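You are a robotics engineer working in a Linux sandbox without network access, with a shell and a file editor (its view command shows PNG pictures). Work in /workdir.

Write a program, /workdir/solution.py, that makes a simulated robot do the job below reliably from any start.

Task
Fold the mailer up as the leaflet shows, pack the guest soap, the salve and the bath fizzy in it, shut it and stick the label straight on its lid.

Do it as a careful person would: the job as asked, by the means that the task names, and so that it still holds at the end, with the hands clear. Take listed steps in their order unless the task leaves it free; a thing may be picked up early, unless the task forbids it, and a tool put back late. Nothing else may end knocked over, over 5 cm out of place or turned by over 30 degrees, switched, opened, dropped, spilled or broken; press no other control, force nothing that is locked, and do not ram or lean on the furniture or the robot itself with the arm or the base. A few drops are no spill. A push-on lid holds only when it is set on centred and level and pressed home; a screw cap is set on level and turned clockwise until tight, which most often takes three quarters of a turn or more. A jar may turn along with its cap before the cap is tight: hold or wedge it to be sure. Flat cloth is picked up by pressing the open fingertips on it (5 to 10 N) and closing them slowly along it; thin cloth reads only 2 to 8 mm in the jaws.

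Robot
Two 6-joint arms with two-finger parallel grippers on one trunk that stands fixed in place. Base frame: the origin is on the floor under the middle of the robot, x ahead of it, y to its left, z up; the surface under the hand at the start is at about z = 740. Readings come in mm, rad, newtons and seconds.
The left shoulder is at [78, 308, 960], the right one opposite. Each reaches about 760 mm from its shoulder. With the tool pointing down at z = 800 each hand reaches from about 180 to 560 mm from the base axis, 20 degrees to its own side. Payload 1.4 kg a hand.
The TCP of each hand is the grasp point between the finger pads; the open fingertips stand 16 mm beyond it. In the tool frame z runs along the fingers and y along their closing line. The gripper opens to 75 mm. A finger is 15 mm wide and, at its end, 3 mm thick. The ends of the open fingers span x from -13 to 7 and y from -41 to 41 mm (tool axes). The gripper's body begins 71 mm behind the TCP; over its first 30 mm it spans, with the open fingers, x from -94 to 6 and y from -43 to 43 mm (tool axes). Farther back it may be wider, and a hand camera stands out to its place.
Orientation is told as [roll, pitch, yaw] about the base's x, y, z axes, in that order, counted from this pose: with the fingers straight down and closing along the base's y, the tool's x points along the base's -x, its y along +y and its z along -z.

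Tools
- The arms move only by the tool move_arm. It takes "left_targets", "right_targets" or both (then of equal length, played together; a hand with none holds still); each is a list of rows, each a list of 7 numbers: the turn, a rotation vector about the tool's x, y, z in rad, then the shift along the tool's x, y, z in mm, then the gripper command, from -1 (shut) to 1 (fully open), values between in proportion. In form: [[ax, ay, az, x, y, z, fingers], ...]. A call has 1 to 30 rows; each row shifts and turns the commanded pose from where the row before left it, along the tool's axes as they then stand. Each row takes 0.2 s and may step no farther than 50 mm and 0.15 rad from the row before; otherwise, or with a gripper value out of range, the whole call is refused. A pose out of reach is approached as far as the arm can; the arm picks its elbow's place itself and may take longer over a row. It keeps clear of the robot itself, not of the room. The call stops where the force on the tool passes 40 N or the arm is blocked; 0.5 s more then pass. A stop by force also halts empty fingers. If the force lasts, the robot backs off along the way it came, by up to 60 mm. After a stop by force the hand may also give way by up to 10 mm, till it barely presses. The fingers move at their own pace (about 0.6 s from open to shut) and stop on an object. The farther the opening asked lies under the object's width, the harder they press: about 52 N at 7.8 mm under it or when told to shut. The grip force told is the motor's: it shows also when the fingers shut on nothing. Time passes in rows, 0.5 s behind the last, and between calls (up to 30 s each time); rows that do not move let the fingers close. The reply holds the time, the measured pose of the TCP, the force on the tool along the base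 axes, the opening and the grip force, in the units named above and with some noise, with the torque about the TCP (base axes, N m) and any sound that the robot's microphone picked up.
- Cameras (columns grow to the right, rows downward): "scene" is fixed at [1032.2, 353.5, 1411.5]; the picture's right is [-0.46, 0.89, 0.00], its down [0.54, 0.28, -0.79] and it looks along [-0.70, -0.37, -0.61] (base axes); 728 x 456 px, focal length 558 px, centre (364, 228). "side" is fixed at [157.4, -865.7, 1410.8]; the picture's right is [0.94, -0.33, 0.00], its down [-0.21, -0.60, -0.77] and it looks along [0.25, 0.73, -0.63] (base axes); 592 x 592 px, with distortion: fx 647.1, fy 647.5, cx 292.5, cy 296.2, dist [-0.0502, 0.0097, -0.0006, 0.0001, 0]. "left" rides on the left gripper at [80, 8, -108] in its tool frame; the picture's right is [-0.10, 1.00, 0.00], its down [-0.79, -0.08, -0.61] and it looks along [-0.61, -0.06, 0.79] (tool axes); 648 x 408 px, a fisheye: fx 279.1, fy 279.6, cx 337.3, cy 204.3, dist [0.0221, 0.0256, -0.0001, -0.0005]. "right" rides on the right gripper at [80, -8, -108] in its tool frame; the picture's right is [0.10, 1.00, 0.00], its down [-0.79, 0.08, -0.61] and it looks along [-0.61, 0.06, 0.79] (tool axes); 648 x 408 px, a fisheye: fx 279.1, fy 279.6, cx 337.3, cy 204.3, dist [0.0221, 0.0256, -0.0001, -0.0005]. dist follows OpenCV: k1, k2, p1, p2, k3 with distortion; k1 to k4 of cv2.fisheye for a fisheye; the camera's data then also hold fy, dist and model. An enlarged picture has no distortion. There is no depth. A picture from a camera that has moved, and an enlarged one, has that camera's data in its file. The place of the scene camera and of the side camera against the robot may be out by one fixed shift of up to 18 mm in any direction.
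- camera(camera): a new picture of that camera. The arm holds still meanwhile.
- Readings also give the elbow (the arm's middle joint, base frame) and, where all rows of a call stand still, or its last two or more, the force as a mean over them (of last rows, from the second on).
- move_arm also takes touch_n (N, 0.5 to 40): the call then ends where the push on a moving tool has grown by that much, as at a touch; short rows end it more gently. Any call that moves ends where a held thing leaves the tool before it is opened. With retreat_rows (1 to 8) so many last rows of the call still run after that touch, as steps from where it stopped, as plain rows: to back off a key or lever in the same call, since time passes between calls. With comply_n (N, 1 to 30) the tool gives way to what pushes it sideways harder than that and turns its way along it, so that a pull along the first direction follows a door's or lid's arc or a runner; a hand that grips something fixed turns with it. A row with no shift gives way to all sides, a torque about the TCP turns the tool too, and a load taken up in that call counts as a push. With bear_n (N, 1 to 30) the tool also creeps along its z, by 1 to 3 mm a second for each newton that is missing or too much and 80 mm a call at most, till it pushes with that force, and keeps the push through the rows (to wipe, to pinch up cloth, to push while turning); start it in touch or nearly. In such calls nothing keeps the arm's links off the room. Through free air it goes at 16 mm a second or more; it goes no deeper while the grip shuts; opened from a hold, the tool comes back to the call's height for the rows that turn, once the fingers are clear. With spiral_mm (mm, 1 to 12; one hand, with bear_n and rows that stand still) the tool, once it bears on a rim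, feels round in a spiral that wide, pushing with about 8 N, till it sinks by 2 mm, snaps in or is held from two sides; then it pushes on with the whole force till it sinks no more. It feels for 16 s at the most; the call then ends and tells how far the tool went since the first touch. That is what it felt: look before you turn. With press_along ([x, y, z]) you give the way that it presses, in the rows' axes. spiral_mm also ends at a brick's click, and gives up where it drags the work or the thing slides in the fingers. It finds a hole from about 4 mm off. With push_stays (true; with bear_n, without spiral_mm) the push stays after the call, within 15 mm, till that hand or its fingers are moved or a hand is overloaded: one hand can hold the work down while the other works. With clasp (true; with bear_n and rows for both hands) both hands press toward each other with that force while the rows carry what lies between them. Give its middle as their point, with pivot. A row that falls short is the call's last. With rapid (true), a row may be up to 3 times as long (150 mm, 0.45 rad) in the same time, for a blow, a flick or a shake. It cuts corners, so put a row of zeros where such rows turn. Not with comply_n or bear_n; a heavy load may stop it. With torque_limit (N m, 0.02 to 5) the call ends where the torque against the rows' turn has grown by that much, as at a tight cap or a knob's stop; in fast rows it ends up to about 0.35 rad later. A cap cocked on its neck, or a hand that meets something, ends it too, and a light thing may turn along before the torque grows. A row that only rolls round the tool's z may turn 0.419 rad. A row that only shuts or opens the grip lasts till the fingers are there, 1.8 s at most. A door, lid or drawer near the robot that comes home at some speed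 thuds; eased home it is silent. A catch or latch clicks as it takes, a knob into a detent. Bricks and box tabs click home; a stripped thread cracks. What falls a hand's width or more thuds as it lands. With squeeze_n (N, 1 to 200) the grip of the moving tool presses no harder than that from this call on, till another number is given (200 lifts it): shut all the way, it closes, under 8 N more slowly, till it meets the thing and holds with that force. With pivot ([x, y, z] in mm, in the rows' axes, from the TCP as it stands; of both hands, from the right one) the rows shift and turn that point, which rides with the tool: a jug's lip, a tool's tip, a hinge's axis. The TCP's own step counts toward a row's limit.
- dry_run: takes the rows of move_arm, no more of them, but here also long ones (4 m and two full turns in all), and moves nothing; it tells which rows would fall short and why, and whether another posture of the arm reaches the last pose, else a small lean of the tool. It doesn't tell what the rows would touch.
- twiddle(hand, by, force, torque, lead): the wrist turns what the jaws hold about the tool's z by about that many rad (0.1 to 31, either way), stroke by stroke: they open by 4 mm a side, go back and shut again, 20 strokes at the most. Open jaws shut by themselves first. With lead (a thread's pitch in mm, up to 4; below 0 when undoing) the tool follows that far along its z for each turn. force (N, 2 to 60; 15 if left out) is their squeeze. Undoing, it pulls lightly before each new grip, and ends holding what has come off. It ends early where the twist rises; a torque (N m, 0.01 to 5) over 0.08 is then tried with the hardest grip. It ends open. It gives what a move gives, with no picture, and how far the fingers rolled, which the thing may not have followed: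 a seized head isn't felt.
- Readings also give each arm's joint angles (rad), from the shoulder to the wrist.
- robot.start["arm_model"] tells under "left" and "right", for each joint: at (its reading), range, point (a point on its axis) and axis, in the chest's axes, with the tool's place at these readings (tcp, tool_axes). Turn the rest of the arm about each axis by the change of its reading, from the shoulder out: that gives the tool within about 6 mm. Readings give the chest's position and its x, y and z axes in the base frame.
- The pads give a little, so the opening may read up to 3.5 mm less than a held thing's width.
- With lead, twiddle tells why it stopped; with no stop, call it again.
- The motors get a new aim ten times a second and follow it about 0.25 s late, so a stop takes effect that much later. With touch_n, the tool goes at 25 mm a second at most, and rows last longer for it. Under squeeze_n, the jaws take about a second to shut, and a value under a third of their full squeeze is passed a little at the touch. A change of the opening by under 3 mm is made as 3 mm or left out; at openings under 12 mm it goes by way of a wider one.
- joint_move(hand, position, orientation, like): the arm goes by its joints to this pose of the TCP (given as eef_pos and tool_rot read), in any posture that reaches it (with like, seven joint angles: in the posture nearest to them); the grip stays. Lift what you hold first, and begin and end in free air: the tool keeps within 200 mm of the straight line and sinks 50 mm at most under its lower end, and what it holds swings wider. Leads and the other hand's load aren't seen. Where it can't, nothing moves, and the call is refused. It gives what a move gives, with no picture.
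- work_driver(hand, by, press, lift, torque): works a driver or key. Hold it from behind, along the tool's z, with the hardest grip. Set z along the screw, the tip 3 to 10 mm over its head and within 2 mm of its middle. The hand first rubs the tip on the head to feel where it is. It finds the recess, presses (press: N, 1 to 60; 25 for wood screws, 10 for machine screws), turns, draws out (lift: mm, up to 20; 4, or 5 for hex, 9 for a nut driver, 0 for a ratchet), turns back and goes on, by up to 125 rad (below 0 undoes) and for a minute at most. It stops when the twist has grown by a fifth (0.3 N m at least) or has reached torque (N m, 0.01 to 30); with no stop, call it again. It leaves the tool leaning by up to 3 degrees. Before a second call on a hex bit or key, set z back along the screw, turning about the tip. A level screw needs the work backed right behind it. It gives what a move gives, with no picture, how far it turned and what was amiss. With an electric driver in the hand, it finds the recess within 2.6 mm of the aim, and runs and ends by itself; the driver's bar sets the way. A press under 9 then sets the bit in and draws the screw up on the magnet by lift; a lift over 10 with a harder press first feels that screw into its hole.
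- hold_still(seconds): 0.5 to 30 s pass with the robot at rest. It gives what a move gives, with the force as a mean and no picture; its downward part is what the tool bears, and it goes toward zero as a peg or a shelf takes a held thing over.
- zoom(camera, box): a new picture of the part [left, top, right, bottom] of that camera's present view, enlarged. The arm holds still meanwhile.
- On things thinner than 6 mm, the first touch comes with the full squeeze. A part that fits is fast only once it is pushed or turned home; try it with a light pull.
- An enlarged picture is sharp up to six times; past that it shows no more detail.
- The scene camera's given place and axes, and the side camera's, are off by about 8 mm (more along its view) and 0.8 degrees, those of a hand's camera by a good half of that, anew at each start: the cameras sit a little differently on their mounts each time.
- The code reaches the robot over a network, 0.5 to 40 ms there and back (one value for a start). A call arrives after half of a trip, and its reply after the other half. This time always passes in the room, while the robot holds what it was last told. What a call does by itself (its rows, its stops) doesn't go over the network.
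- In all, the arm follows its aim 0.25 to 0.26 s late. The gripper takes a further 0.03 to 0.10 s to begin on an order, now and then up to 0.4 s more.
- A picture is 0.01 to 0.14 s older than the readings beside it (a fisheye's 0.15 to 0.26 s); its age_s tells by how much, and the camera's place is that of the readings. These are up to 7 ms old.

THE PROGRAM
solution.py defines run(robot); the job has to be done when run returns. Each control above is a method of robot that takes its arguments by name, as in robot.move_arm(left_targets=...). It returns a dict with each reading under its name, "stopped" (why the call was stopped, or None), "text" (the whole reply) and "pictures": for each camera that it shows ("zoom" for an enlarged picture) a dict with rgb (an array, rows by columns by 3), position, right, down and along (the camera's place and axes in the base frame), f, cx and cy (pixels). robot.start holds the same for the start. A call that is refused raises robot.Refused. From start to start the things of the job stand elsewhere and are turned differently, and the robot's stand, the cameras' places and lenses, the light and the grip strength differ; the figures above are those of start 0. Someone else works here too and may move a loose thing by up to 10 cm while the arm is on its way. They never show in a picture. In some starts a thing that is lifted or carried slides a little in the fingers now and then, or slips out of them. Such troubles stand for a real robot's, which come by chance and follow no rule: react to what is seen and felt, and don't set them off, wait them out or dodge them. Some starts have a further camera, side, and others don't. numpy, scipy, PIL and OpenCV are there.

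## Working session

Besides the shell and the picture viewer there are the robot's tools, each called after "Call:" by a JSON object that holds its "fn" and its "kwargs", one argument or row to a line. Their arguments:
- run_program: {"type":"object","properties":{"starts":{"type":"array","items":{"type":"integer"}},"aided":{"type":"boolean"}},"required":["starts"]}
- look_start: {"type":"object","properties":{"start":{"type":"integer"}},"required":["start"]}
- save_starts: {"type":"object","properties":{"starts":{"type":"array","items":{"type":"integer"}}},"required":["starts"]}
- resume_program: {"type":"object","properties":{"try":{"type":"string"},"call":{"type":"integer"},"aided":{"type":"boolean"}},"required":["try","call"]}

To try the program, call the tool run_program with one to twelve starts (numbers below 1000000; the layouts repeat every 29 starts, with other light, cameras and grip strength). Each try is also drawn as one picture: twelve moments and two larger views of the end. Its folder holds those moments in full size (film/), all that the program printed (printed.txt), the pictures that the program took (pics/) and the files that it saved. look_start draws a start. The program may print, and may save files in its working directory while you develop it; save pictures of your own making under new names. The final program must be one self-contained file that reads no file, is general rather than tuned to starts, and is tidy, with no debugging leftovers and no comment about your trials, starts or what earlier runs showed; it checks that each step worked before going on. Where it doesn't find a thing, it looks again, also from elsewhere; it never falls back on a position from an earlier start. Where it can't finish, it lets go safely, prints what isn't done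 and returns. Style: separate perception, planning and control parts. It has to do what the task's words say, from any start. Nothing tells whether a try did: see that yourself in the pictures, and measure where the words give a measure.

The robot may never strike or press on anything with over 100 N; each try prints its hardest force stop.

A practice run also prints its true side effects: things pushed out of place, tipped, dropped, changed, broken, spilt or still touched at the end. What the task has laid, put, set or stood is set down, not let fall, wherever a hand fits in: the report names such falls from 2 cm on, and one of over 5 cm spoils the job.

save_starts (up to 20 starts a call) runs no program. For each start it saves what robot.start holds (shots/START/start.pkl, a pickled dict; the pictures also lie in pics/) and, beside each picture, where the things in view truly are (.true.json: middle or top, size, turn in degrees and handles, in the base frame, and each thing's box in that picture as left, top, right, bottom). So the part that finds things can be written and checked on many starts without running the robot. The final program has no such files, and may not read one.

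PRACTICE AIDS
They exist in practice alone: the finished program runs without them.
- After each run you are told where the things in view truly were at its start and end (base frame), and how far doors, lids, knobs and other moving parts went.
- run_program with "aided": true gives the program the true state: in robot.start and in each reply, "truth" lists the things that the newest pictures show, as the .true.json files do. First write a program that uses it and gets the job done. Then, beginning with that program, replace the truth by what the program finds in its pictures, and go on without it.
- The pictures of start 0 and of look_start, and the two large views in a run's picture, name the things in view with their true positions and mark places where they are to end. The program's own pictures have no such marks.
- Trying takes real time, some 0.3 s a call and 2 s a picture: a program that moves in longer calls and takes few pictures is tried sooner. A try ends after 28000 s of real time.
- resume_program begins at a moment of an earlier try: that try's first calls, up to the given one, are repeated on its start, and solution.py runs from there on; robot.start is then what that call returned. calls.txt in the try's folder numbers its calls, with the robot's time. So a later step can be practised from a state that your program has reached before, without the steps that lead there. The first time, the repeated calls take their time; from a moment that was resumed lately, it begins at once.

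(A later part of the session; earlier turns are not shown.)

Call:
{"fn": "run_program", "kwargs": {
  "starts": [49,50,51,52,53,54,55,56,57,83,86,152],
  "aided": true
}}

```text
start 49: the program ran to its end; ended at 929 s after 651 calls; force stops 0; side effects: none; picture: runs/113_start49/film.png
truly, at the start (base frame, mm): mailer middle [368.0, -17.0, 741.0], turned -105.0 degrees; guest soap middle [515.0, 324.0, 757.0], turned -102.0 degrees; mailer inside top [372.0, -19.0, 743.0], turned -105.0 degrees; salve middle [457.0, 374.0, 756.0], turned -110.0 degrees; bath fizzy middle [394.0, 323.0, 756.0], turned 75.0 degrees; label middle [526.0, -415.0, 815.0], turned -97.0 degrees; body lotion bottle middle [249.0, 666.0, 842.0], turned 0.0 degrees; mailer right outer wall middle [335.0, -140.0, 741.0], turned to -0.0 degrees (shut 90.0, open 0.0); mailer right front ear middle [255.0, -111.0, 741.0], turned to -0.0 degrees (shut 90.0, open 0.0); mailer right wall top middle [326.0, -172.0, 741.0], turned to 0.0 degrees (shut 90.0, open 0.0); body lotion bottle middle [132.0, 661.0, 842.0], turned 1.0 degrees; mailer front wall middle [286.0, 5.0, 741.0], turned to 0.0 degrees (shut 90.0, open 0.0); mailer right inner wall middle [318.0, -202.0, 741.0], turned to 0.0 degrees (shut 90.0, open 0.0); mailer right back ear middle [418.0, -155.0, 741.0], turned to 0.0 degrees (shut 90.0, open 0.0); mailer back wall middle [451.0, -40.0, 741.0], turned to -0.0 degrees (shut 90.0, open 0.0); body lotion bottle middle [367.0, 664.0, 842.0], turned 1.0 degrees
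truly, at the end (base frame, mm): mailer middle [368.0, -12.0, 741.0], turned -92.0 degrees; guest soap middle [367.0, -10.0, 755.0], turned 179.0 degrees; mailer inside top [372.0, -12.0, 743.0], turned -92.0 degrees; salve middle [372.0, 45.0, 754.0], turned -174.0 degrees; bath fizzy middle [370.0, -65.0, 754.0], turned 28.0 degrees; label middle [382.0, -31.0, 833.0], turned -91.0 degrees; mailer right lid wing middle [363.0, -98.0, 816.0], turned to 91.1 degrees (shut 90.0, open 0.0); mailer right wall top middle [365.0, -107.0, 800.0], turned to 80.9 degrees (shut 90.0, open 0.0); gift order tray middle [463.0, 339.0, 747.0], turned -105.0 degrees; mailer left lid wing middle [369.0, 76.0, 816.0], turned to 88.8 degrees (shut 90.0, open 0.0); mailer right front ear middle [334.0, -106.0, 769.0], turned to 89.5 degrees (shut 90.0, open 0.0); mailer right outer wall middle [365.0, -110.0, 771.0], turned to 89.6 degrees (shut 90.0, open 0.0); mailer left wall top middle [371.0, 83.0, 800.0], turned to 81.0 degrees (shut 90.0, open 0.0); mailer right inner wall middle [365.0, -103.0, 772.0], turned to 98.3 degrees (shut 90.0, open 0.0); mailer left outer wall middle [371.0, 87.0, 771.0], turned to 89.6 degrees (shut 90.0, open 0.0); mailer left inner wall middle [371.0, 79.0, 772.0], turned to 98.2 degrees (shut 90.0, open 0.0)
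truly, parts that move: mailer right outer wall turns from 90 (shut) to 0 (open) degrees: -0 at the start, -5.9 to 90.4 on the way, 89.6 at the end; mailer right front ear turns from 90 (shut) to 0 (open) degrees: -0 at the start, -0 to 159.1 on the way, 89.5 at the end; mailer right wall top turns from 90 (shut) to 0 (open) degrees: 0 at the start, -1.9 to 99.1 on the way, 80.9 at the end; mailer front wall turns from 90 (shut) to 0 (open) degrees: 0 at the start, 0 to 96.1 on the way, 90.8 at the end; mailer right inner wall turns from 90 (shut) to 0 (open) degrees: 0 at the start, -1.2 to 109.7 on the way, 98.3 at the end; mailer right back ear turns from 90 (shut) to 0 (open) degrees: 0 at the start, 0 to 136.7 on the way, 89.5 at the end; mailer back wall turns from 90 (shut) to 0 (open) degrees: -0 at the start, -0 to 91.3 on the way, 91.2 at the end; mailer left front ear turns from 90 (shut) to 0 (open) degrees: -0 at the start, -0 to 139.1 on the way, 89.5 at the end

start 50: the program ran to its end; ended at 999 s after 657 calls; force stops 0; side effects: none; picture: runs/113_start50/film.png
truly, at the start (base frame, mm): mailer middle [272.0, -73.0, 741.0], turned -116.0 degrees; guest soap middle [321.0, 336.0, 757.0], turned 75.0 degrees; mailer inside top [275.0, -75.0, 743.0], turned -116.0 degrees; salve middle [377.0, 282.0, 756.0], turned 67.0 degrees; bath fizzy middle [442.0, 330.0, 756.0], turned -108.0 degrees; label middle [431.0, -492.0, 815.0], turned -60.0 degrees; mailer back wall middle [349.0, -110.0, 741.0], turned to -0.0 degrees (shut 90.0, open 0.0); mailer lid middle [425.0, -146.0, 741.0], turned to -0.0 degrees (shut 90.0, open 0.0); mailer right back ear middle [296.0, -218.0, 741.0], turned to 0.0 degrees (shut 90.0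, open 0.0); mailer left back ear middle [399.0, -2.0, 741.0], turned to 0.0 degrees (shut 90.0, open 0.0); mailer right outer wall middle [217.0, -188.0, 741.0], turned to -0.0 degrees (shut 90.0, open 0.0); mailer front wall middle [195.0, -37.0, 741.0], turned to 0.0 degrees (shut 90.0, open 0.0); mailer left outer wall middle [327.0, 42.0, 741.0], turned to -0.0 degrees (shut 90.0, open 0.0); mailer right lid wing middle [379.0, -244.0, 741.0], turned to 0.0 degrees (shut 90.0, open 0.0); mailer left lid wing middle [472.0, -49.0, 741.0], turned to 0.0 degrees (shut 90.0, open 0.0); mailer right wall top middle [203.0, -218.0, 741.0], turned to 0.0 degrees (shut 90.0, open 0.0)
truly, at the end (base frame, mm): mailer middle [415.0, 4.0, 741.0], turned -78.0 degrees; label middle [419.0, -15.0, 799.0], turned -77.0 degrees; gift order tray middle [373.0, 318.0, 747.0], turned 72.0 degrees; mailer left wall top middle [395.0, 98.0, 800.0], turned to 80.6 degrees (shut 90.0, open 0.0); label feeder middle [464.0, -473.0, 777.0], turned -60.0 degrees; mailer left outer wall middle [395.0, 101.0, 771.0], turned to 89.6 degrees (shut 90.0, open 0.0); mailer left inner wall middle [396.0, 94.0, 772.0], turned to 98.6 degrees (shut 90.0, open 0.0); mailer left lid wing middle [397.0, 90.0, 776.0], turned to 89.0 degrees (shut 90.0, open 0.0); mailer right wall top middle [434.0, -89.0, 800.0], turned to 80.9 degrees (shut 90.0, open 0.0); mailer right front ear middle [403.0, -95.0, 769.0], turned to 89.5 degrees (shut 90.0, open 0.0); mailer right outer wall middle [435.0, -92.0, 771.0], turned to 89.6 degrees (shut 90.0, open 0.0); mailer right inner wall middle [434.0, -85.0, 772.0], turned to 98.3 degrees (shut 90.0, open 0.0); mailer right lid wing middle [433.0, -80.0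, 776.0], turned to 91.1 degrees (shut 90.0, open 0.0); body lotion bottle middle [333.0, 611.0, 842.0], turned -2.0 degrees; body lotion bottle middle [217.0, 614.0, 842.0], turned 1.0 degrees; body wash bottle middle [334.0, 622.0, 1155.0], turned 0.0 degrees
truly, parts that move: mailer back wall turns from 90 (shut) to 0 (open) degrees: -0 at the start, -0 to 91.3 on the way, 91 at the end; mailer lid turns from 90 (shut) to 0 (open) degrees: -0 at the start, -1.7 to 91.4 on the way, 91.4 at the end; mailer right back ear turns from 90 (shut) to 0 (open) degrees: 0 at the start, 0 to 136.8 on the way, 89.5 at the end; mailer left back ear turns from 90 (shut) to 0 (open) degrees: 0 at the start, -0.2 to 128.9 on the way, 89.5 at the end; mailer right outer wall turns from 90 (shut) to 0 (open) degrees: -0 at the start, -6.6 to 90.4 on the way, 89.6 at the end; mailer front wall turns from 90 (shut) to 0 (open) degrees: 0 at the start, 0 to 97.9 on the way, 89.4 at the end; mailer left outer wall turns from 90 (shut) to 0 (open) degrees: -0 at the start, -3.5 to 90 on the way, 89.6 at the end; mailer right lid wing turns from 90 (shut) to 0 (open) degrees: 0 at the start, -13.3 to 168.2 on the way, 91.1 at the end

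start 51: the program ran to its end; ended at 957 s after 627 calls; force stops 0; side effects: none; picture: runs/113_start51/film.png
truly, at the start (base frame, mm): mailer middle [371.0, -163.0, 741.0], turned -90.0 degrees; guest soap middle [388.0, 293.0, 757.0], turned 50.0 degrees; mailer inside top [375.0, -163.0, 743.0], turned -90.0 degrees; salve middle [417.0, 221.0, 756.0], turned 42.0 degrees; bath fizzy middle [496.0, 237.0, 756.0], turned -133.0 degrees; label middle [454.0, -401.0, 815.0], turned -117.0 degrees; body wash bottle middle [318.0, 618.0, 1155.0], turned -3.0 degrees; mailer front wall middle [286.0, -162.0, 741.0], turned to 0.0 degrees (shut 90.0, open 0.0); body wash bottle middle [199.0, 617.0, 1155.0], turned 3.0 degrees; mailer back wall middle [457.0, -163.0, 741.0], turned to -0.0 degrees (shut 90.0, open 0.0); mailer right outer wall middle [371.0, -290.0, 741.0], turned to -0.0 degrees (shut 90.0, open 0.0); mailer right front ear middle [287.0, -282.0, 741.0], turned to -0.0 degrees (shut 90.0, open 0.0); body wash bottle middle [259.0, 663.0, 1155.0], turned -1.0 degrees; mailer left outer wall middle [372.0, -35.0, 741.0], turned to -0.0 degrees (shut 90.0, open 0.0); mailer left front ear middle [287.0, -42.0, 741.0], turned to -0.0 degrees (shut 90.0, open 0.0); body lotion bottle middle [317.0, 614.0, 842.0], turned 1.0 degrees
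truly, at the end (base frame, mm): mailer middle [419.0, -8.0, 741.0], turned -84.0 degrees; label middle [424.0, -28.0, 799.0], turned -84.0 degrees; gift order tray middle [430.0, 268.0, 747.0], turned 48.0 degrees; mailer right wall top middle [428.0, -103.0, 800.0], turned to 81.8 degrees (shut 90.0, open 0.0); label feeder middle [488.0, -418.0, 777.0], turned -117.0 degrees; mailer right front ear middle [397.0, -106.0, 770.0], turned to 89.5 degrees (shut 90.0, open 0.0); mailer left wall top middle [409.0, 87.0, 800.0], turned to 81.5 degrees (shut 90.0, open 0.0); mailer right outer wall middle [429.0, -106.0, 771.0], turned to 89.6 degrees (shut 90.0, open 0.0); mailer right inner wall middle [428.0, -99.0, 772.0], turned to 97.5 degrees (shut 90.0, open 0.0); mailer right lid wing middle [428.0, -94.0, 776.0], turned to 90.5 degrees (shut 90.0, open 0.0); mailer left front ear middle [377.0, 83.0, 770.0], turned to 89.5 degrees (shut 90.0, open 0.0); mailer left outer wall middle [408.0, 90.0, 771.0], turned to 89.6 degrees (shut 90.0, open 0.0); mailer left inner wall middle [409.0, 83.0, 772.0], turned to 97.7 degrees (shut 90.0, open 0.0); mailer left lid wing middle [410.0, 79.0, 776.0], turned to 89.0 degrees (shut 90.0, open 0.0); body lotion bottle middle [317.0, 614.0, 842.0], turned 1.0 degrees; body wash bottle middle [318.0, 618.0, 1155.0], turned -3.0 degrees
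truly, parts that move: mailer front wall turns from 90 (shut) to 0 (open) degrees: 0 at the start, 0 to 97.5 on the way, 89.1 at the end; mailer back wall turns from 90 (shut) to 0 (open) degrees: -0 at the start, -0 to 91.3 on the way, 91.3 at the end; mailer right outer wall turns from 90 (shut) to 0 (open) degrees: -0 at the start, -6.9 to 90.4 on the way, 89.6 at the end; mailer right front ear turns from 90 (shut) to 0 (open) degrees: -0 at the start, -0 to 157.2 on the way, 89.5 at the end; mailer left outer wall turns from 90 (shut) to 0 (open) degrees: -0 at the start, -5.4 to 90.4 on the way, 89.6 at the end; mailer left front ear turns from 90 (shut) to 0 (open) degrees: -0 at the start, -1.4 to 141.6 on the way, 89.5 at the end; mailer right wall top turns from 90 (shut) to 0 (open) degrees: 0 at the start, -2.1 to 99 on the way, 81.8 at the end; mailer right inner wall turns from 90 (shut) to 0 (open) degrees: 0 at the start, -1.4 to 108.9 on the way, 97.5 at the end

start 52: the program ran to its end; ended at 1192 s after 850 calls; force stops 4, the hardest at 58 N; side effects: none; picture: runs/113_start52/film.png
truly, at the start (base frame, mm): mailer middle [333.0, -32.0, 741.0], turned -76.0 degrees; guest soap middle [529.0, 332.0, 757.0], turned 48.0 degrees; mailer inside top [337.0, -31.0, 743.0], turned -76.0 degrees; salve middle [554.0, 259.0, 756.0], turned 40.0 degrees; bath fizzy middle [634.0, 272.0, 756.0], turned -135.0 degrees; label middle [389.0, -414.0, 815.0], turned -85.0 degrees; mailer front wall middle [251.0, -52.0, 741.0], turned to 0.0 degrees (shut 90.0, open 0.0); mailer left inner wall middle [286.0, 154.0, 741.0], turned to 0.0 degrees (shut 90.0, open 0.0); mailer right front ear middle [281.0, -168.0, 741.0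], turned to -0.0 degrees (shut 90.0, open 0.0); mailer left back ear middle [385.0, 105.0, 741.0], turned to 0.0 degrees (shut 90.0, open 0.0); mailer left wall top middle [294.0, 123.0, 741.0], turned to 0.0 degrees (shut 90.0, open 0.0); mailer right outer wall middle [365.0, -155.0, 741.0], turned to -0.0 degrees (shut 90.0, open 0.0); mailer left front ear middle [222.0, 64.0, 741.0], turned to -0.0 degrees (shut 90.0, open 0.0); mailer left lid wing middle [472.0, 115.0, 741.0], turned to 0.0 degrees (shut 90.0, open 0.0); mailer left outer wall middle [302.0, 92.0, 741.0], turned to -0.0 degrees (shut 90.0, open 0.0); mailer right wall top middle [372.0, -186.0, 741.0], turned to 0.0 degrees (shut 90.0, open 0.0)
truly, at the end (base frame, mm): label middle [442.0, -80.0, 781.0], turned 125.0 degrees; label feeder middle [428.0, -410.0, 777.0], turned -85.0 degrees; mailer left wall top middle [401.0, 99.0, 800.0], turned to 80.8 degrees (shut 90.0, open 0.0); mailer left outer wall middle [400.0, 102.0, 771.0], turned to 89.6 degrees (shut 90.0, open 0.0); mailer left inner wall middle [404.0, 96.0, 772.0], turned to 98.4 degrees (shut 90.0, open 0.0); mailer left lid wing middle [406.0, 92.0, 777.0], turned to 90.2 degrees (shut 90.0, open 0.0); body lotion bottle middle [317.0, 614.0, 842.0], turned 1.0 degrees; body wash bottle middle [318.0, 618.0, 1155.0], turned -3.0 degrees; body lotion bottle middle [199.0, 616.0, 842.0], turned 0.0 degrees; gift order tray middle [567.0, 293.0, 747.0], turned 45.0 degrees; body wash bottle middle [199.0, 618.0, 1155.0], turned 3.0 degrees; mailer right wall top middle [510.0, -58.0, 800.0], turned to 79.7 degrees (shut 90.0, open 0.0); body lotion bottle middle [433.0, 611.0, 842.0], turned -2.0 degrees; mailer lid middle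 [456.0, 21.0, 798.0], turned to 90.4 degrees (shut 90.0, open 0.0); mailer front wall middle [409.0, -12.0, 770.0], turned to 89.2 degrees (shut 90.0, open 0.0); mailer tuck flap middle [411.0, -10.0, 771.0], turned to 89.2 degrees (shut 90.0, open 0.0)
truly, parts that move: mailer front wall turns from 90 (shut) to 0 (open) degrees: 0 at the start, 0 to 95.9 on the way, 89.2 at the end; mailer left inner wall turns from 90 (shut) to 0 (open) degrees: 0 at the start, -1.2 to 110.3 on the way, 98.4 at the end; mailer right front ear turns from 90 (shut) to 0 (open) degrees: -0 at the start, -0 to 153.1 on the way, 89.5 at the end; mailer left back ear turns from 90 (shut) to 0 (open) degrees: 0 at the start, 0 to 126.8 on the way, 89.5 at the end; mailer left wall top turns from 90 (shut) to 0 (open) degrees: 0 at the start, -1.7 to 98.6 on the way, 80.8 at the end; mailer right outer wall turns from 90 (shut) to 0 (open) degrees: -0 at the start, -5 to 90.4 on the way, 89.6 at the end; mailer left front ear turns from 90 (shut) to 0 (open) degrees: -0 at the start, -0 to 142.2 on the way, 89.5 at the end; mailer left lid wing turns from 90 (shut) to 0 (open) degrees: 0 at the start, 0 to 166.5 on the way, 90.2 at the end

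start 53: the program ran to its end; ended at 1006 s after 650 calls; force stops 0; side effects: none; picture: runs/113_start53/film.png
truly, at the start (base frame, mm): mailer middle [323.0, -138.0, 741.0], turned -111.0 degrees; guest soap middle [468.0, 243.0, 757.0], turned -169.0 degrees; mailer inside top [327.0, -139.0, 743.0], turned -111.0 degrees; salve middle [492.0, 317.0, 756.0], turned -177.0 degrees; bath fizzy middle [420.0, 354.0, 756.0], turned 8.0 degrees; label middle [377.0, -437.0, 815.0], turned -71.0 degrees; mailer front wall middle [244.0, -107.0, 741.0], turned to 0.0 degrees (shut 90.0, open 0.0); mailer back wall middle [403.0, -168.0, 741.0], turned to -0.0 degrees (shut 90.0, open 0.0); mailer left outer wall middle [369.0, -19.0, 741.0], turned to -0.0 degrees (shut 90.0, open 0.0); mailer left front ear middle [287.0, 4.0, 741.0], turned to -0.0 degrees (shut 90.0, open 0.0); mailer left back ear middle [445.0, -56.0, 741.0], turned to 0.0 degrees (shut 90.0, open 0.0); mailer left inner wall middle [392.0, 41.0, 741.0], turned to 0.0 degrees (shut 90.0, open 0.0); mailer left wall top middle [380.0, 11.0, 741.0], turned to 0.0 degrees (shut 90.0, open 0.0); mailer right outer wall middle [278.0, -257.0, 741.0], turned to -0.0 degrees (shut 90.0, open 0.0); mailer right front ear middle [202.0, -220.0, 741.0], turned to -0.0 degrees (shut 90.0, open 0.0); mailer right back ear middle [359.0, -280.0, 741.0], turned to 0.0 degrees (shut 90.0, open 0.0)
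truly, at the end (base frame, mm): mailer middle [387.0, 3.0, 741.0], turned -87.0 degrees; label middle [389.0, -17.0, 799.0], turned -86.0 degrees; label feeder middle [413.0, -425.0, 777.0], turned -71.0 degrees; gift order tray middle [461.0, 298.0, 747.0], turned -172.0 degrees; mailer left wall top middle [382.0, 98.0, 800.0], turned to 80.8 degrees (shut 90.0, open 0.0); mailer right wall top middle [392.0, -92.0, 800.0], turned to 81.4 degrees (shut 90.0, open 0.0); mailer right front ear middle [360.0, -93.0, 770.0], turned to 89.5 degrees (shut 90.0, open 0.0); mailer left outer wall middle [382.0, 102.0, 771.0], turned to 89.6 degrees (shut 90.0, open 0.0); mailer left inner wall middle [382.0, 95.0, 772.0], turned to 98.4 degrees (shut 90.0, open 0.0); mailer left lid wing middle [383.0, 91.0, 776.0], turned to 89.0 degrees (shut 90.0, open 0.0); mailer right outer wall middle [393.0, -95.0, 771.0], turned to 89.6 degrees (shut 90.0, open 0.0); mailer right inner wall middle [392.0, -88.0, 772.0], turned to 97.8 degrees (shut 90.0, open 0.0); mailer right lid wing middle [392.0, -83.0, 776.0], turned to 90.8 degrees (shut 90.0, open 0.0); body lotion bottle middle [267.0, 614.0, 842.0], turned 1.0 degrees; body lotion bottle middle [383.0, 611.0, 842.0], turned -2.0 degrees; body wash bottle middle [268.0, 618.0, 1155.0], turned -3.0 degrees
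truly, parts that move: mailer front wall turns from 90 (shut) to 0 (open) degrees: 0 at the start, 0 to 98.3 on the way, 89.2 at the end; mailer back wall turns from 90 (shut) to 0 (open) degrees: -0 at the start, -0 to 91.3 on the way, 91.2 at the end; mailer left outer wall turns from 90 (shut) to 0 (open) degrees: -0 at the start, -6.3 to 90.4 on the way, 89.6 at the end; mailer left front ear turns from 90 (shut) to 0 (open) degrees: -0 at the start, -0 to 145.9 on the way, 89.5 at the end; mailer left back ear turns from 90 (shut) to 0 (open) degrees: 0 at the start, 0 to 131.5 on the way, 89.5 at the end; mailer left inner wall turns from 90 (shut) to 0 (open) degrees: 0 at the start, -1.4 to 109.2 on the way, 98.4 at the end; mailer left wall top turns from 90 (shut) to 0 (open) degrees: 0 at the start, -2 to 99.1 on the way, 80.8 at the end; mailer right outer wall turns from 90 (shut) to 0 (open) degrees: -0 at the start, -4.9 to 90.4 on the way, 89.6 at the end

start 54: the program ran to its end; ended at 1021 s after 678 calls; force stops 0; side effects: none; picture: runs/113_start54/film.png
truly, at the start (base frame, mm): mailer middle [202.0, -131.0, 741.0], turned -95.0 degrees; guest soap middle [456.0, 316.0, 757.0], turned -14.0 degrees; mailer inside top [206.0, -132.0, 743.0], turned -95.0 degrees; salve middle [404.0, 258.0, 756.0], turned -22.0 degrees; bath fizzy middle [453.0, 194.0, 756.0], turned 163.0 degrees; label middle [303.0, -533.0, 815.0], turned -111.0 degrees; mailer left inner wall middle [220.0, 59.0, 741.0], turned to 0.0 degrees (shut 90.0, open 0.0); mailer back wall middle [287.0, -139.0, 741.0], turned to -0.0 degrees (shut 90.0, open 0.0); mailer left back ear middle [297.0, -20.0, 741.0], turned to 0.0 degrees (shut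 90.0, open 0.0); mailer left wall top middle [217.0, 28.0, 741.0], turned to 0.0 degrees (shut 90.0, open 0.0); mailer lid middle [371.0, -147.0, 741.0], turned to -0.0 degrees (shut 90.0, open 0.0); mailer left lid wing middle [382.0, -40.0, 741.0], turned to 0.0 degrees (shut 90.0, open 0.0); mailer left outer wall middle [214.0, -4.0, 741.0], turned to -0.0 degrees (shut 90.0, open 0.0); mailer right back ear middle [275.0, -259.0, 741.0], turned to 0.0 degrees (shut 90.0, open 0.0); mailer right lid wing middle [362.0, -255.0, 741.0], turned to 0.0 degrees (shut 90.0, open 0.0); mailer right outer wall middle [190.0, -258.0, 741.0], turned to -0.0 degrees (shut 90.0, open 0.0)
truly, at the end (base frame, mm): label middle [405.0, -13.0, 799.0], turned -86.0 degrees; gift order tray middle [440.0, 263.0, 747.0], turned -17.0 degrees; mailer left wall top middle [391.0, 101.0, 800.0], turned to 80.8 degrees (shut 90.0, open 0.0); body lotion bottle middle [334.0, 561.0, 842.0], turned -2.0 degrees; mailer right wall top middle [404.0, -89.0, 800.0], turned to 81.3 degrees (shut 90.0, open 0.0); mailer left front ear middle [359.0, 98.0, 769.0], turned to 89.5 degrees (shut 90.0, open 0.0); body lotion bottle middle [217.0, 564.0, 842.0], turned 1.0 degrees; mailer left outer wall middle [391.0, 104.0, 771.0], turned to 89.6 degrees (shut 90.0, open 0.0); mailer left inner wall middle [391.0, 97.0, 772.0], turned to 98.4 degrees (shut 90.0, open 0.0); mailer left lid wing middle [392.0, 93.0, 776.0], turned to 89.0 degrees (shut 90.0, open 0.0); mailer right outer wall middle [404.0, -93.0, 771.0], turned to 89.6 degrees (shut 90.0, open 0.0); label feeder middle [338.0, -547.0, 777.0], turned -111.0 degrees; mailer right inner wall middle [403.0, -86.0, 772.0], turned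 to 98.0 degrees (shut 90.0, open 0.0); mailer right lid wing middle [404.0, -81.0, 776.0], turned to 90.9 degrees (shut 90.0, open 0.0); body lotion bottle middle [277.0, 606.0, 842.0], turned 4.0 degrees; body lotion bottle middle [453.0, 564.0, 842.0], turned 3.0 degrees
truly, parts that move: mailer left inner wall turns from 90 (shut) to 0 (open) degrees: 0 at the start, -0.7 to 108.5 on the way, 98.4 at the end; mailer back wall turns from 90 (shut) to 0 (open) degrees: -0 at the start, -0 to 91.3 on the way, 91.1 at the end; mailer left back ear turns from 90 (shut) to 0 (open) degrees: 0 at the start, -0.3 to 135 on the way, 89.5 at the end; mailer left wall top turns from 90 (shut) to 0 (open) degrees: 0 at the start, -1.2 to 99.2 on the way, 80.8 at the end; mailer lid turns from 90 (shut) to 0 (open) degrees: -0 at the start, -1.4 to 91.4 on the way, 91.3 at the end; mailer left lid wing turns from 90 (shut) to 0 (open) degrees: 0 at the start, 0 to 167.7 on the way, 89 at the end; mailer left outer wall turns from 90 (shut) to 0 (open) degrees: -0 at the start, -3.5 to 90.4 on the way, 89.6 at the end; mailer right back ear turns from 90 (shut) to 0 (open) degrees: 0 at the start, 0 to 138 on the way, 89.5 at the end

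start 55: the program ran to its end; ended at 907 s after 599 calls; force stops 0; side effects: none; picture: runs/113_start55/film.png
truly, at the start (base frame, mm): mailer middle [247.0, -178.0, 741.0], turned -87.0 degrees; guest soap middle [479.0, 245.0, 757.0], turned -64.0 degrees; mailer inside top [251.0, -178.0, 743.0], turned -87.0 degrees; salve middle [402.0, 248.0, 756.0], turned -72.0 degrees; bath fizzy middle [384.0, 169.0, 756.0], turned 113.0 degrees; label middle [373.0, -533.0, 815.0], turned -105.0 degrees; mailer left inner wall middle [237.0, 13.0, 741.0], turned to 0.0 degrees (shut 90.0, open 0.0); mailer left wall top middle [239.0, -19.0, 741.0], turned to 0.0 degrees (shut 90.0, open 0.0); mailer right back ear middle [336.0, -294.0, 741.0], turned to 0.0 degrees (shut 90.0, open 0.0); mailer back wall middle [332.0, -174.0, 741.0], turned to -0.0 degrees (shut 90.0, open 0.0); mailer left outer wall middle [240.0, -51.0, 741.0], turned to -0.0 degrees (shut 90.0, open 0.0); mailer right outer wall middle [253.0, -306.0, 741.0], turned to -0.0 degrees (shut 90.0, open 0.0); mailer left back ear middle [325.0, -54.0, 741.0], turned to 0.0 degrees (shut 90.0, open 0.0); mailer right lid wing middle [422.0, -278.0, 741.0], turned to 0.0 degrees (shut 90.0, open 0.0); mailer lid middle [416.0, -170.0, 741.0], turned to -0.0 degrees (shut 90.0, open 0.0); mailer right wall top middle [254.0, -338.0, 741.0], turned to 0.0 degrees (shut 90.0, open 0.0)
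truly, at the end (base frame, mm): mailer middle [380.0, -19.0, 741.0], turned -93.0 degrees; label middle [378.0, -37.0, 799.0], turned -88.0 degrees; mailer right wall top middle [376.0, -114.0, 800.0], turned to 81.6 degrees (shut 90.0, open 0.0); gift order tray middle [429.0, 224.0, 747.0], turned -67.0 degrees; mailer right outer wall middle [376.0, -118.0, 771.0], turned to 89.6 degrees (shut 90.0, open 0.0); mailer right inner wall middle [376.0, -110.0, 772.0], turned to 97.7 degrees (shut 90.0, open 0.0); mailer right lid wing middle [376.0, -106.0, 776.0], turned to 91.2 degrees (shut 90.0, open 0.0); body lotion bottle middle [267.0, 564.0, 842.0], turned 1.0 degrees; body wash bottle middle [268.0, 568.0, 1155.0], turned -3.0 degrees; mailer right back ear middle [407.0, -116.0, 769.0], turned to 89.5 degrees (shut 90.0, open 0.0); body lotion bottle middle [384.0, 561.0, 842.0], turned -2.0 degrees; mailer left wall top middle [384.0, 76.0, 800.0], turned to 80.8 degrees (shut 90.0, open 0.0); mailer left outer wall middle [384.0, 79.0, 771.0], turned to 89.6 degrees (shut 90.0, open 0.0); mailer left inner wall middle [384.0, 72.0, 772.0], turned to 98.4 degrees (shut 90.0, open 0.0); mailer left lid wing middle [384.0, 68.0, 776.0], turned to 89.0 degrees (shut 90.0, open 0.0); body lotion bottle middle [149.0, 566.0, 842.0], turned 0.0 degrees
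truly, parts that move: mailer left inner wall turns from 90 (shut) to 0 (open) degrees: 0 at the start, -0.9 to 110.2 on the way, 98.4 at the end; mailer left wall top turns from 90 (shut) to 0 (open) degrees: 0 at the start, -1.4 to 99.3 on the way, 80.8 at the end; mailer right back ear turns from 90 (shut) to 0 (open) degrees: 0 at the start, 0 to 133.9 on the way, 89.5 at the end; mailer back wall turns from 90 (shut) to 0 (open) degrees: -0 at the start, -0 to 91.3 on the way, 91.3 at the end; mailer left outer wall turns from 90 (shut) to 0 (open) degrees: -0 at the start, -4.5 to 90.4 on the way, 89.6 at the end; mailer right outer wall turns from 90 (shut) to 0 (open) degrees: -0 at the start, -5.9 to 90.4 on the way, 89.6 at the end; mailer left back ear turns from 90 (shut) to 0 (open) degrees: 0 at the start, 0 to 126.4 on the way, 89.5 at the end; mailer right lid wing turns from 90 (shut) to 0 (open) degrees: 0 at the start, -13.7 to 157.9 on the way, 91.2 at the end

start 56: the program ran to its end; ended at 951 s after 619 calls; force stops 0; side effects: none; picture: runs/113_start56/film.png
truly, at the start (base frame, mm): mailer middle [368.0, -212.0, 741.0], turned -87.0 degrees; guest soap middle [357.0, 272.0, 757.0], turned 20.0 degrees; mailer inside top [372.0, -212.0, 743.0], turned -87.0 degrees; salve middle [346.0, 196.0, 756.0], turned 12.0 degrees; bath fizzy middle [422.0, 169.0, 756.0], turned -163.0 degrees; label middle [473.0, -470.0, 815.0], turned -103.0 degrees; mailer left inner wall middle [358.0, -21.0, 741.0], turned to 0.0 degrees (shut 90.0, open 0.0); mailer front wall middle [283.0, -217.0, 741.0], turned to 0.0 degrees (shut 90.0, open 0.0); mailer left wall top middle [360.0, -52.0, 741.0], turned to 0.0 degrees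 (shut 90.0, open 0.0); mailer left front ear middle [278.0, -97.0, 741.0], turned to -0.0 degrees (shut 90.0, open 0.0); mailer left outer wall middle [361.0, -85.0, 741.0], turned to -0.0 degrees (shut 90.0, open 0.0); mailer back wall middle [454.0, -207.0, 741.0], turned to -0.0 degrees (shut 90.0, open 0.0); mailer right front ear middle [291.0, -336.0, 741.0], turned to -0.0 degrees (shut 90.0, open 0.0); mailer right outer wall middle [375.0, -339.0, 741.0], turned to -0.0 degrees (shut 90.0, open 0.0); gift order tray middle [373.0, 219.0, 747.0], turned 17.0 degrees; mailer left back ear middle [446.0, -88.0, 741.0], turned to 0.0 degrees (shut 90.0, open 0.0)
truly, at the end (base frame, mm): mailer middle [388.0, -30.0, 741.0], turned -89.0 degrees; label middle [389.0, -55.0, 799.0], turned -89.0 degrees; gift order tray middle [373.0, 219.0, 747.0], turned 17.0 degrees; mailer right wall top middle [391.0, -125.0, 800.0], turned to 80.8 degrees (shut 90.0, open 0.0); mailer right outer wall middle [391.0, -128.0, 771.0], turned to 89.6 degrees (shut 90.0, open 0.0); mailer right inner wall middle [391.0, -121.0, 772.0], turned to 98.4 degrees (shut 90.0, open 0.0); mailer right lid wing middle [391.0, -117.0, 776.0], turned to 90.0 degrees (shut 90.0, open 0.0); body lotion bottle middle [317.0, 564.0, 842.0], turned 1.0 degrees; body lotion bottle middle [199.0, 566.0, 842.0], turned 0.0 degrees; mailer left wall top middle [386.0, 65.0, 800.0], turned to 82.0 degrees (shut 90.0, open 0.0); body lotion bottle middle [434.0, 561.0, 842.0], turned -2.0 degrees; mailer left outer wall middle [386.0, 69.0, 771.0], turned to 89.6 degrees (shut 90.0, open 0.0); body lotion bottle middle [260.0, 606.0, 842.0], turned 7.0 degrees; mailer left inner wall middle [386.0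, 62.0, 772.0], turned to 97.3 degrees (shut 90.0, open 0.0); mailer left lid wing middle [386.0, 58.0, 776.0], turned to 89.0 degrees (shut 90.0, open 0.0); body wash bottle middle [435.0, 572.0, 1155.0], turned 0.0 degrees
truly, parts that move: mailer left inner wall turns from 90 (shut) to 0 (open) degrees: 0 at the start, -0.8 to 110.2 on the way, 97.3 at the end; mailer front wall turns from 90 (shut) to 0 (open) degrees: 0 at the start, 0 to 96.8 on the way, 89.1 at the end; mailer left wall top turns from 90 (shut) to 0 (open) degrees: 0 at the start, -1.3 to 99 on the way, 82 at the end; mailer left front ear turns from 90 (shut) to 0 (open) degrees: -0 at the start, -0 to 142.9 on the way, 89.5 at the end; mailer left outer wall turns from 90 (shut) to 0 (open) degrees: -0 at the start, -4.5 to 90.4 on the way, 89.6 at the end; mailer back wall turns from 90 (shut) to 0 (open) degrees: -0 at the start, -0 to 91.3 on the way, 91.3 at the end; mailer right front ear turns from 90 (shut) to 0 (open) degrees: -0 at the start, -0 to 155.6 on the way, 89.5 at the end; mailer right outer wall turns from 90 (shut) to 0 (open) degrees: -0 at the start, -6.3 to 90.4 on the way, 89.6 at the end

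start 57: the program ran to its end; ended at 1226 s after 845 calls; force stops 0; side effects: none; picture: runs/113_start57/film.png
truly, at the start (base frame, mm): mailer middle [275.0, -7.0, 741.0], turned -92.0 degrees; guest soap middle [546.0, 341.0, 757.0], turned -68.0 degrees; mailer inside top [279.0, -8.0, 743.0], turned -92.0 degrees; salve middle [469.0, 350.0, 756.0], turned -76.0 degrees; bath fizzy middle [446.0, 272.0, 756.0], turned 109.0 degrees; label middle [443.0, -452.0, 815.0], turned -93.0 degrees; body lotion bottle middle [267.0, 614.0, 842.0], turned 1.0 degrees; body lotion bottle middle [149.0, 616.0, 842.0], turned 0.0 degrees; body lotion bottle middle [210.0, 656.0, 842.0], turned 7.0 degrees; body wash bottle middle [268.0, 618.0, 1155.0], turned -3.0 degrees; body lotion bottle middle [327.0, 656.0, 842.0], turned 4.0 degrees; body lotion bottle middle [384.0, 611.0, 842.0], turned -2.0 degrees; body wash bottle middle [149.0, 617.0, 1155.0], turned 3.0 degrees; mailer right outer wall middle [270.0, -135.0, 741.0], turned to -0.0 degrees (shut 90.0, open 0.0); mailer front wall middle [190.0, -4.0, 741.0], turned to 0.0 degrees (shut 90.0, open 0.0); mailer back wall middle [361.0, -11.0, 741.0], turned to -0.0 degrees (shut 90.0, open 0.0)
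truly, at the end (base frame, mm): label middle [444.0, -452.0, 815.0], turned -93.0 degrees; mailer right wall top middle [383.0, -97.0, 800.0], turned to 80.3 degrees (shut 90.0, open 0.0); mailer left wall top middle [387.0, 93.0, 800.0], turned to 81.0 degrees (shut 90.0, open 0.0); mailer left front ear middle [355.0, 93.0, 770.0], turned to 89.5 degrees (shut 90.0, open 0.0); gift order tray middle [494.0, 323.0, 747.0], turned -71.0 degrees; mailer left outer wall middle [387.0, 96.0, 771.0], turned to 89.6 degrees (shut 90.0, open 0.0); mailer right outer wall middle [383.0, -101.0, 771.0], turned to 89.6 degrees (shut 90.0, open 0.0); label feeder middle [481.0, -454.0, 777.0], turned -93.0 degrees; mailer left inner wall middle [387.0, 89.0, 772.0], turned to 98.2 degrees (shut 90.0, open 0.0); mailer right inner wall middle [383.0, -94.0, 772.0], turned to 98.8 degrees (shut 90.0, open 0.0); mailer left lid wing middle [387.0, 85.0, 776.0], turned to 89.0 degrees (shut 90.0, open 0.0); mailer right lid wing middle [384.0, -89.0, 776.0], turned to 90.7 degrees (shut 90.0, open 0.0); body lotion bottle middle [267.0, 614.0, 842.0], turned 1.0 degrees; body wash bottle middle [268.0, 618.0, 1155.0], turned -3.0 degrees; body lotion bottle middle [384.0, 611.0, 842.0], turned -2.0 degrees; body wash bottle middle [385.0, 622.0, 1155.0], turned 0.0 degrees
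truly, parts that move: mailer right outer wall turns from 90 (shut) to 0 (open) degrees: -0 at the start, -2.8 to 90.4 on the way, 89.6 at the end; mailer front wall turns from 90 (shut) to 0 (open) degrees: 0 at the start, 0 to 95.1 on the way, 89.1 at the end; mailer back wall turns from 90 (shut) to 0 (open) degrees: -0 at the start, -0 to 92.5 on the way, 91.3 at the end; mailer right inner wall turns from 90 (shut) to 0 (open) degrees: 0 at the start, -0.6 to 109.4 on the way, 98.8 at the end; mailer left inner wall turns from 90 (shut) to 0 (open) degrees: 0 at the start, -1.1 to 109.4 on the way, 98.2 at the end; mailer right wall top turns from 90 (shut) to 0 (open) degrees: 0 at the start, -1 to 96.3 on the way, 80.3 at the end; mailer left wall top turns from 90 (shut) to 0 (open) degrees: 0 at the start, -1.6 to 99.1 on the way, 81 at the end; mailer left outer wall turns from 90 (shut) to 0 (open) degrees: -0 at the start, -5.2 to 90.4 on the way, 89.6 at the end

start 83: the program ran to its end; ended at 888 s after 588 calls; force stops 0; side effects: none; picture: runs/113_start83/film.png
truly, at the start (base frame, mm): mailer middle [202.0, -131.0, 741.0], turned -95.0 degrees; guest soap middle [456.0, 316.0, 757.0], turned -14.0 degrees; mailer inside top [206.0, -132.0, 743.0], turned -95.0 degrees; salve middle [404.0, 258.0, 756.0], turned -22.0 degrees; bath fizzy middle [453.0, 194.0, 756.0], turned 163.0 degrees; label middle [303.0, -533.0, 815.0], turned -111.0 degrees; mailer back wall middle [287.0, -139.0, 741.0], turned to -0.0 degrees (shut 90.0, open 0.0); mailer right back ear middle [275.0, -259.0, 741.0], turned to 0.0 degrees (shut 90.0, open 0.0); mailer lid middle [371.0, -147.0, 741.0], turned to -0.0 degrees (shut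 90.0, open 0.0); mailer right lid wing middle [362.0, -255.0, 741.0], turned to 0.0 degrees (shut 90.0, open 0.0); mailer left inner wall middle [220.0, 59.0, 741.0], turned to 0.0 degrees (shut 90.0, open 0.0); mailer right outer wall middle [190.0, -258.0, 741.0], turned to -0.0 degrees (shut 90.0, open 0.0); mailer left wall top middle [217.0, 28.0, 741.0], turned to 0.0 degrees (shut 90.0, open 0.0); mailer left back ear middle [297.0, -20.0, 741.0], turned to 0.0 degrees (shut 90.0, open 0.0); mailer right wall top middle [187.0, -290.0, 741.0], turned to 0.0 degrees (shut 90.0, open 0.0); mailer left outer wall middle [214.0, -4.0, 741.0], turned to -0.0 degrees (shut 90.0, open 0.0)
truly, at the end (base frame, mm): mailer middle [382.0, -136.0, 742.0], turned -105.0 degrees; guest soap middle [455.0, 322.0, 757.0], turned -14.0 degrees; mailer inside top [386.0, -137.0, 743.0], turned -105.0 degrees; salve middle [403.0, 265.0, 756.0], turned -22.0 degrees; bath fizzy middle [453.0, 201.0, 756.0], turned 163.0 degrees; label middle [303.0, -533.0, 815.0], turned -111.0 degrees; mailer right front ear middle [307.0, -217.0, 778.0], turned to 85.0 degrees (shut 90.0, open 0.0); mailer right inner wall middle [332.0, -321.0, 742.0], turned to 0.0 degrees (shut 90.0, open 0.0); mailer right wall top middle [341.0, -291.0, 742.0], turned to 0.0 degrees (shut 90.0, open 0.0); mailer right back ear middle [410.0, -247.0, 778.0], turned to 78.2 degrees (shut 90.0, open 0.0); mailer right outer wall middle [349.0, -259.0, 742.0], turned to -0.0 degrees (shut 90.0, open 0.0); mailer right lid wing middle [479.0, -274.0, 829.0], turned to 2.9 degrees (shut 90.0, open 0.0); gift order tray middle [439.0, 270.0, 747.0], turned -17.0 degrees; mailer front wall middle [312.0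, -117.0, 765.0], turned to 55.7 degrees (shut 90.0, open 0.0); body lotion bottle middle [334.0, 561.0, 842.0], turned -2.0 degrees; mailer lid middle [507.0, -170.0, 828.0], turned to -0.2 degrees (shut 90.0, open 0.0)
truly, parts that move: mailer back wall turns from 90 (shut) to 0 (open) degrees: -0 at the start, -0 to 79.4 on the way, 50 at the end; mailer right back ear turns from 90 (shut) to 0 (open) degrees: 0 at the start, 0 to 131.9 on the way, 78.2 at the end; mailer lid turns from 90 (shut) to 0 (open) degrees: -0 at the start, -3.3 to 4.4 on the way, -0.2 at the end; mailer right lid wing turns from 90 (shut) to 0 (open) degrees: 0 at the start, -13.9 to 63.5 on the way, 2.9 at the end; mailer left inner wall turns from 90 (shut) to 0 (open) degrees: 0 at the start, 0 to 0.4 on the way, 0.1 at the end; mailer right outer wall turns from 90 (shut) to 0 (open) degrees: -0 at the start, -0 to 0.2 on the way, -0 at the end; mailer left wall top turns from 90 (shut) to 0 (open) degrees: 0 at the start, 0 to 0.6 on the way, 0.1 at the end; mailer left back ear turns from 90 (shut) to 0 (open) degrees: 0 at the start, -0.8 to 0.1 on the way, -0.7 at the end

start 86: the program ran to its end; ended at 929 s after 618 calls; force stops 0; side effects: none; picture: runs/113_start86/film.png
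truly, at the start (base frame, mm): mailer middle [275.0, -7.0, 741.0], turned -92.0 degrees; guest soap middle [546.0, 341.0, 757.0], turned -68.0 degrees; mailer inside top [279.0, -8.0, 743.0], turned -92.0 degrees; salve middle [469.0, 350.0, 756.0], turned -76.0 degrees; bath fizzy middle [446.0, 272.0, 756.0], turned 109.0 degrees; label middle [443.0, -452.0, 815.0], turned -93.0 degrees; mailer right outer wall middle [270.0, -135.0, 741.0], turned to -0.0 degrees (shut 90.0, open 0.0); mailer front wall middle [190.0, -4.0, 741.0], turned to 0.0 degrees (shut 90.0, open 0.0); mailer back wall middle [361.0, -11.0, 741.0], turned to -0.0 degrees (shut 90.0, open 0.0); mailer right front ear middle [186.0, -123.0, 741.0], turned to -0.0 degrees (shut 90.0, open 0.0); mailer right wall top middle [268.0, -167.0, 741.0], turned to 0.0 degrees (shut 90.0, open 0.0); mailer right back ear middle [354.0, -131.0, 741.0], turned to 0.0 degrees (shut 90.0, open 0.0); mailer left inner wall middle [283.0, 184.0, 741.0], turned to 0.0 degrees (shut 90.0, open 0.0); mailer left wall top middle [282.0, 152.0, 741.0], turned to 0.0 degrees (shut 90.0, open 0.0); mailer left back ear middle [365.0, 109.0, 741.0], turned to 0.0 degrees (shut 90.0, open 0.0); mailer right inner wall middle [267.0, -199.0, 741.0], turned to 0.0 degrees (shut 90.0, open 0.0)
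truly, at the end (base frame, mm): mailer middle [429.0, 3.0, 741.0], turned -81.0 degrees; label middle [433.0, -10.0, 799.0], turned -81.0 degrees; mailer left wall top middle [414.0, 97.0, 800.0], turned to 80.2 degrees (shut 90.0, open 0.0); gift order tray middle [494.0, 323.0, 747.0], turned -71.0 degrees; mailer left front ear middle [383.0, 91.0, 770.0], turned to 89.5 degrees (shut 90.0, open 0.0); label feeder middle [481.0, -454.0, 777.0], turned -93.0 degrees; mailer left outer wall middle [414.0, 100.0, 771.0], turned to 89.6 degrees (shut 90.0, open 0.0); mailer right wall top middle [445.0, -91.0, 800.0], turned to 80.8 degrees (shut 90.0, open 0.0); mailer right front ear middle [413.0, -96.0, 770.0], turned to 89.5 degrees (shut 90.0, open 0.0); mailer left inner wall middle [415.0, 93.0, 772.0], turned to 99.0 degrees (shut 90.0, open 0.0); mailer left lid wing middle [416.0, 89.0, 776.0], turned to 89.9 degrees (shut 90.0, open 0.0); mailer right outer wall middle [445.0, -95.0, 771.0], turned to 89.6 degrees (shut 90.0, open 0.0); mailer right inner wall middle [444.0, -88.0, 772.0], turned to 98.4 degrees (shut 90.0, open 0.0); mailer right lid wing middle [443.0, -83.0, 776.0], turned to 91.3 degrees (shut 90.0, open 0.0); body lotion bottle middle [267.0, 614.0, 842.0], turned 1.0 degrees; body wash bottle middle [268.0, 618.0, 1155.0], turned -3.0 degrees
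truly, parts that move: mailer right outer wall turns from 90 (shut) to 0 (open) degrees: -0 at the start, -5.6 to 90.4 on the way, 89.6 at the end; mailer front wall turns from 90 (shut) to 0 (open) degrees: 0 at the start, 0 to 95.3 on the way, 89.1 at the end; mailer back wall turns from 90 (shut) to 0 (open) degrees: -0 at the start, -0 to 91.3 on the way, 91.3 at the end; mailer right front ear turns from 90 (shut) to 0 (open) degrees: -0 at the start, -0 to 157.1 on the way, 89.5 at the end; mailer right wall top turns from 90 (shut) to 0 (open) degrees: 0 at the start, -1.8 to 99.1 on the way, 80.8 at the end; mailer right back ear turns from 90 (shut) to 0 (open) degrees: 0 at the start, 0 to 134.1 on the way, 89.5 at the end; mailer left inner wall turns from 90 (shut) to 0 (open) degrees: 0 at the start, -0.6 to 108.2 on the way, 99 at the end; mailer left wall top turns from 90 (shut) to 0 (open) degrees: 0 at the start, -1 to 99.3 on the way, 80.2 at the end

start 152: the program ran to its end; ended at 999 s after 660 calls; force stops 0; side effects: none; picture: runs/113_start152/film.png
truly, at the start (base frame, mm): mailer middle [421.0, -43.0, 741.0], turned -95.0 degrees; guest soap middle [693.0, 312.0, 757.0], turned -30.0 degrees; mailer inside top [425.0, -43.0, 743.0], turned -95.0 degrees; salve middle [627.0, 271.0, 756.0], turned -38.0 degrees; bath fizzy middle [657.0, 195.0, 756.0], turned 147.0 degrees; label middle [602.0, -473.0, 815.0], turned -65.0 degrees; body lotion bottle middle [299.0, 616.0, 842.0], turned 0.0 degrees; body lotion bottle middle [182.0, 611.0, 842.0], turned 1.0 degrees; mailer right front ear middle [328.0, -155.0, 741.0], turned to -0.0 degrees (shut 90.0, open 0.0); mailer front wall middle [336.0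, -36.0, 741.0], turned to 0.0 degrees (shut 90.0, open 0.0); mailer right outer wall middle [411.0, -170.0, 741.0], turned to -0.0 degrees (shut 90.0, open 0.0); mailer right wall top middle [408.0, -202.0, 741.0], turned to 0.0 degrees (shut 90.0, open 0.0); body wash bottle middle [299.0, 617.0, 1155.0], turned 3.0 degrees; mailer right inner wall middle [406.0, -234.0, 741.0], turned to 0.0 degrees (shut 90.0, open 0.0); body wash bottle middle [183.0, 619.0, 1155.0], turned 0.0 degrees; body lotion bottle middle [360.0, 656.0, 842.0], turned 7.0 degrees
truly, at the end (base frame, mm): mailer middle [437.0, 13.0, 741.0], turned -79.0 degrees; label middle [445.0, -7.0, 799.0], turned -79.0 degrees; mailer left wall top middle [419.0, 107.0, 800.0], turned to 80.7 degrees (shut 90.0, open 0.0); mailer left outer wall middle [418.0, 110.0, 771.0], turned to 89.6 degrees (shut 90.0, open 0.0); mailer left inner wall middle [420.0, 103.0, 772.0], turned to 98.5 degrees (shut 90.0, open 0.0); mailer left lid wing middle [421.0, 99.0, 776.0], turned to 90.4 degrees (shut 90.0, open 0.0); mailer right wall top middle [455.0, -80.0, 800.0], turned to 81.5 degrees (shut 90.0, open 0.0); mailer right outer wall middle [455.0, -84.0, 771.0], turned to 89.6 degrees (shut 90.0, open 0.0); body lotion bottle middle [299.0, 616.0, 842.0], turned 0.0 degrees; mailer right inner wall middle [454.0, -77.0, 772.0], turned to 97.7 degrees (shut 90.0, open 0.0); mailer right lid wing middle [453.0, -72.0, 776.0], turned to 90.5 degrees (shut 90.0, open 0.0); body wash bottle middle [299.0, 617.0, 1155.0], turned 3.0 degrees; body lotion bottle middle [182.0, 611.0, 842.0], turned 1.0 degrees; body wash bottle middle [183.0, 619.0, 1155.0], turned 0.0 degrees; body lotion bottle middle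 [417.0, 614.0, 842.0], turned 1.0 degrees; mailer right back ear middle [485.0, -74.0, 769.0], turned to 89.5 degrees (shut 90.0, open 0.0)
truly, parts that move: mailer right front ear turns from 90 (shut) to 0 (open) degrees: -0 at the start, -0 to 157.2 on the way, 89.5 at the end; mailer front wall turns from 90 (shut) to 0 (open) degrees: 0 at the start, 0 to 96.5 on the way, 89.2 at the end; mailer right outer wall turns from 90 (shut) to 0 (open) degrees: -0 at the start, -5.6 to 90.4 on the way, 89.6 at the end; mailer right wall top turns from 90 (shut) to 0 (open) degrees: 0 at the start, -1.9 to 94.7 on the way, 81.5 at the end; mailer right inner wall turns from 90 (shut) to 0 (open) degrees: 0 at the start, -1.3 to 102.6 on the way, 97.7 at the end; mailer left inner wall turns from 90 (shut) to 0 (open) degrees: 0 at the start, -0.8 to 110.6 on the way, 98.5 at the end; mailer left front ear turns from 90 (shut) to 0 (open) degrees: -0 at the start, -0 to 140.5 on the way, 89.5 at the end; mailer left wall top turns from 90 (shut) to 0 (open) degrees: 0 at the start, -1.3 to 98.9 on the way, 80.7 at the end
```

```bash
cd /workdir && ./sum.sh 113; echo; grep -al INJECTED runs/113*/log.txt | cut -c15-17 | tr '\n' ' '; wc -l tmp/mc_?.txt
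```

```text
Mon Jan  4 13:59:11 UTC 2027
152 MISHAP press_lid_home the tuck has sprung out of the box
49 MISHAP check_label the label isn't straight on the lid
49 MISHAP check_label the label isn't straight on the lid
49 MISHAP check_label the label isn't straight on the lid
49 FAILED get the label straight the label isn't straight on the lid
51 MISHAP press_lid_home the tuck has sprung out of the box
52 MISHAP stick_label an arm was held up (stopped in row 7 (right hand): the force on the tool passed its limit at 58 N 
52 MISHAP stick_label an arm's way is blocked
52 MISHAP stick_label the label doesn't come off its feeder
52 FAILED stick the label on the label doesn't come off its feeder
52 !![569] stopped in row 7 (right hand):  58 N 
52 !![611] stopped in row 30 (right hand):  46 N 
52 !![613] stopped in row 5 (right hand):  53 N 
52 !![615] stopped in row 5 (right hand):  56 N 
54 MISHAP raise_walls an arm was held up (out of reach)
54 !![170] left hand out of reach (row 5: the arm would meet the robot's body; short by 17.0 mm and 0.0 rad)
54 !! refused joint_move it found no way there; nothing moved
54 !![171] left hand out of reach (row 1: the arm would meet the robot's body; short by 27.0 mm and 0.017 rad)
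54 !! refused joint_move it found no way there; nothing moved
57 MISHAP stick_label the label doesn't come off its feeder
57 MISHAP stick_label the label doesn't come off its feeder
57 MISHAP stick_label the label doesn't come off its feeder
57 FAILED stick the label on the label doesn't come off its feeder
83 MISHAP place_blank an arm was held up (out of reach)
83 MISHAP raise_walls an arm was held up (out of reach)
83 MISHAP fold_right_ears the back wall doesn't stand up straight
83 MISHAP fold_right_ears the back wall doesn't stand up straight
83 MISHAP fold_right_ears the back wall doesn't stand up straight
83 FAILED fold its ears and right side the back wall doesn't stand up straight
83 !![1] head pan, tilt: [-0.26, 1.201]
83 !![2] head pan, tilt: [-0.26, 1.201]
83 !![4] head pan, tilt: [-0.26, 1.201]
83 !![6] head pan, tilt: [-0.26, 1.201]
86 MISHAP press_lid_home the tuck has sprung out of the box
152 [21.2  4.  -0. ]  49 [18.5 14.7  1. ]  50 [19.4 -0.   1. ]  51 [20.4  2.9 -0. ]  53 [20.1  1.   1. ]  54 [19.5  6.7 -0. ]  55 [18.1 -1.1  5. ]  56 [25.   0.6  0. ]  86 [13.5  1.9  0. ]  
152 49/ 51/ 86/   46 tmp/mc_a.txt
  48 tmp/mc_b.txt
  94 total
```

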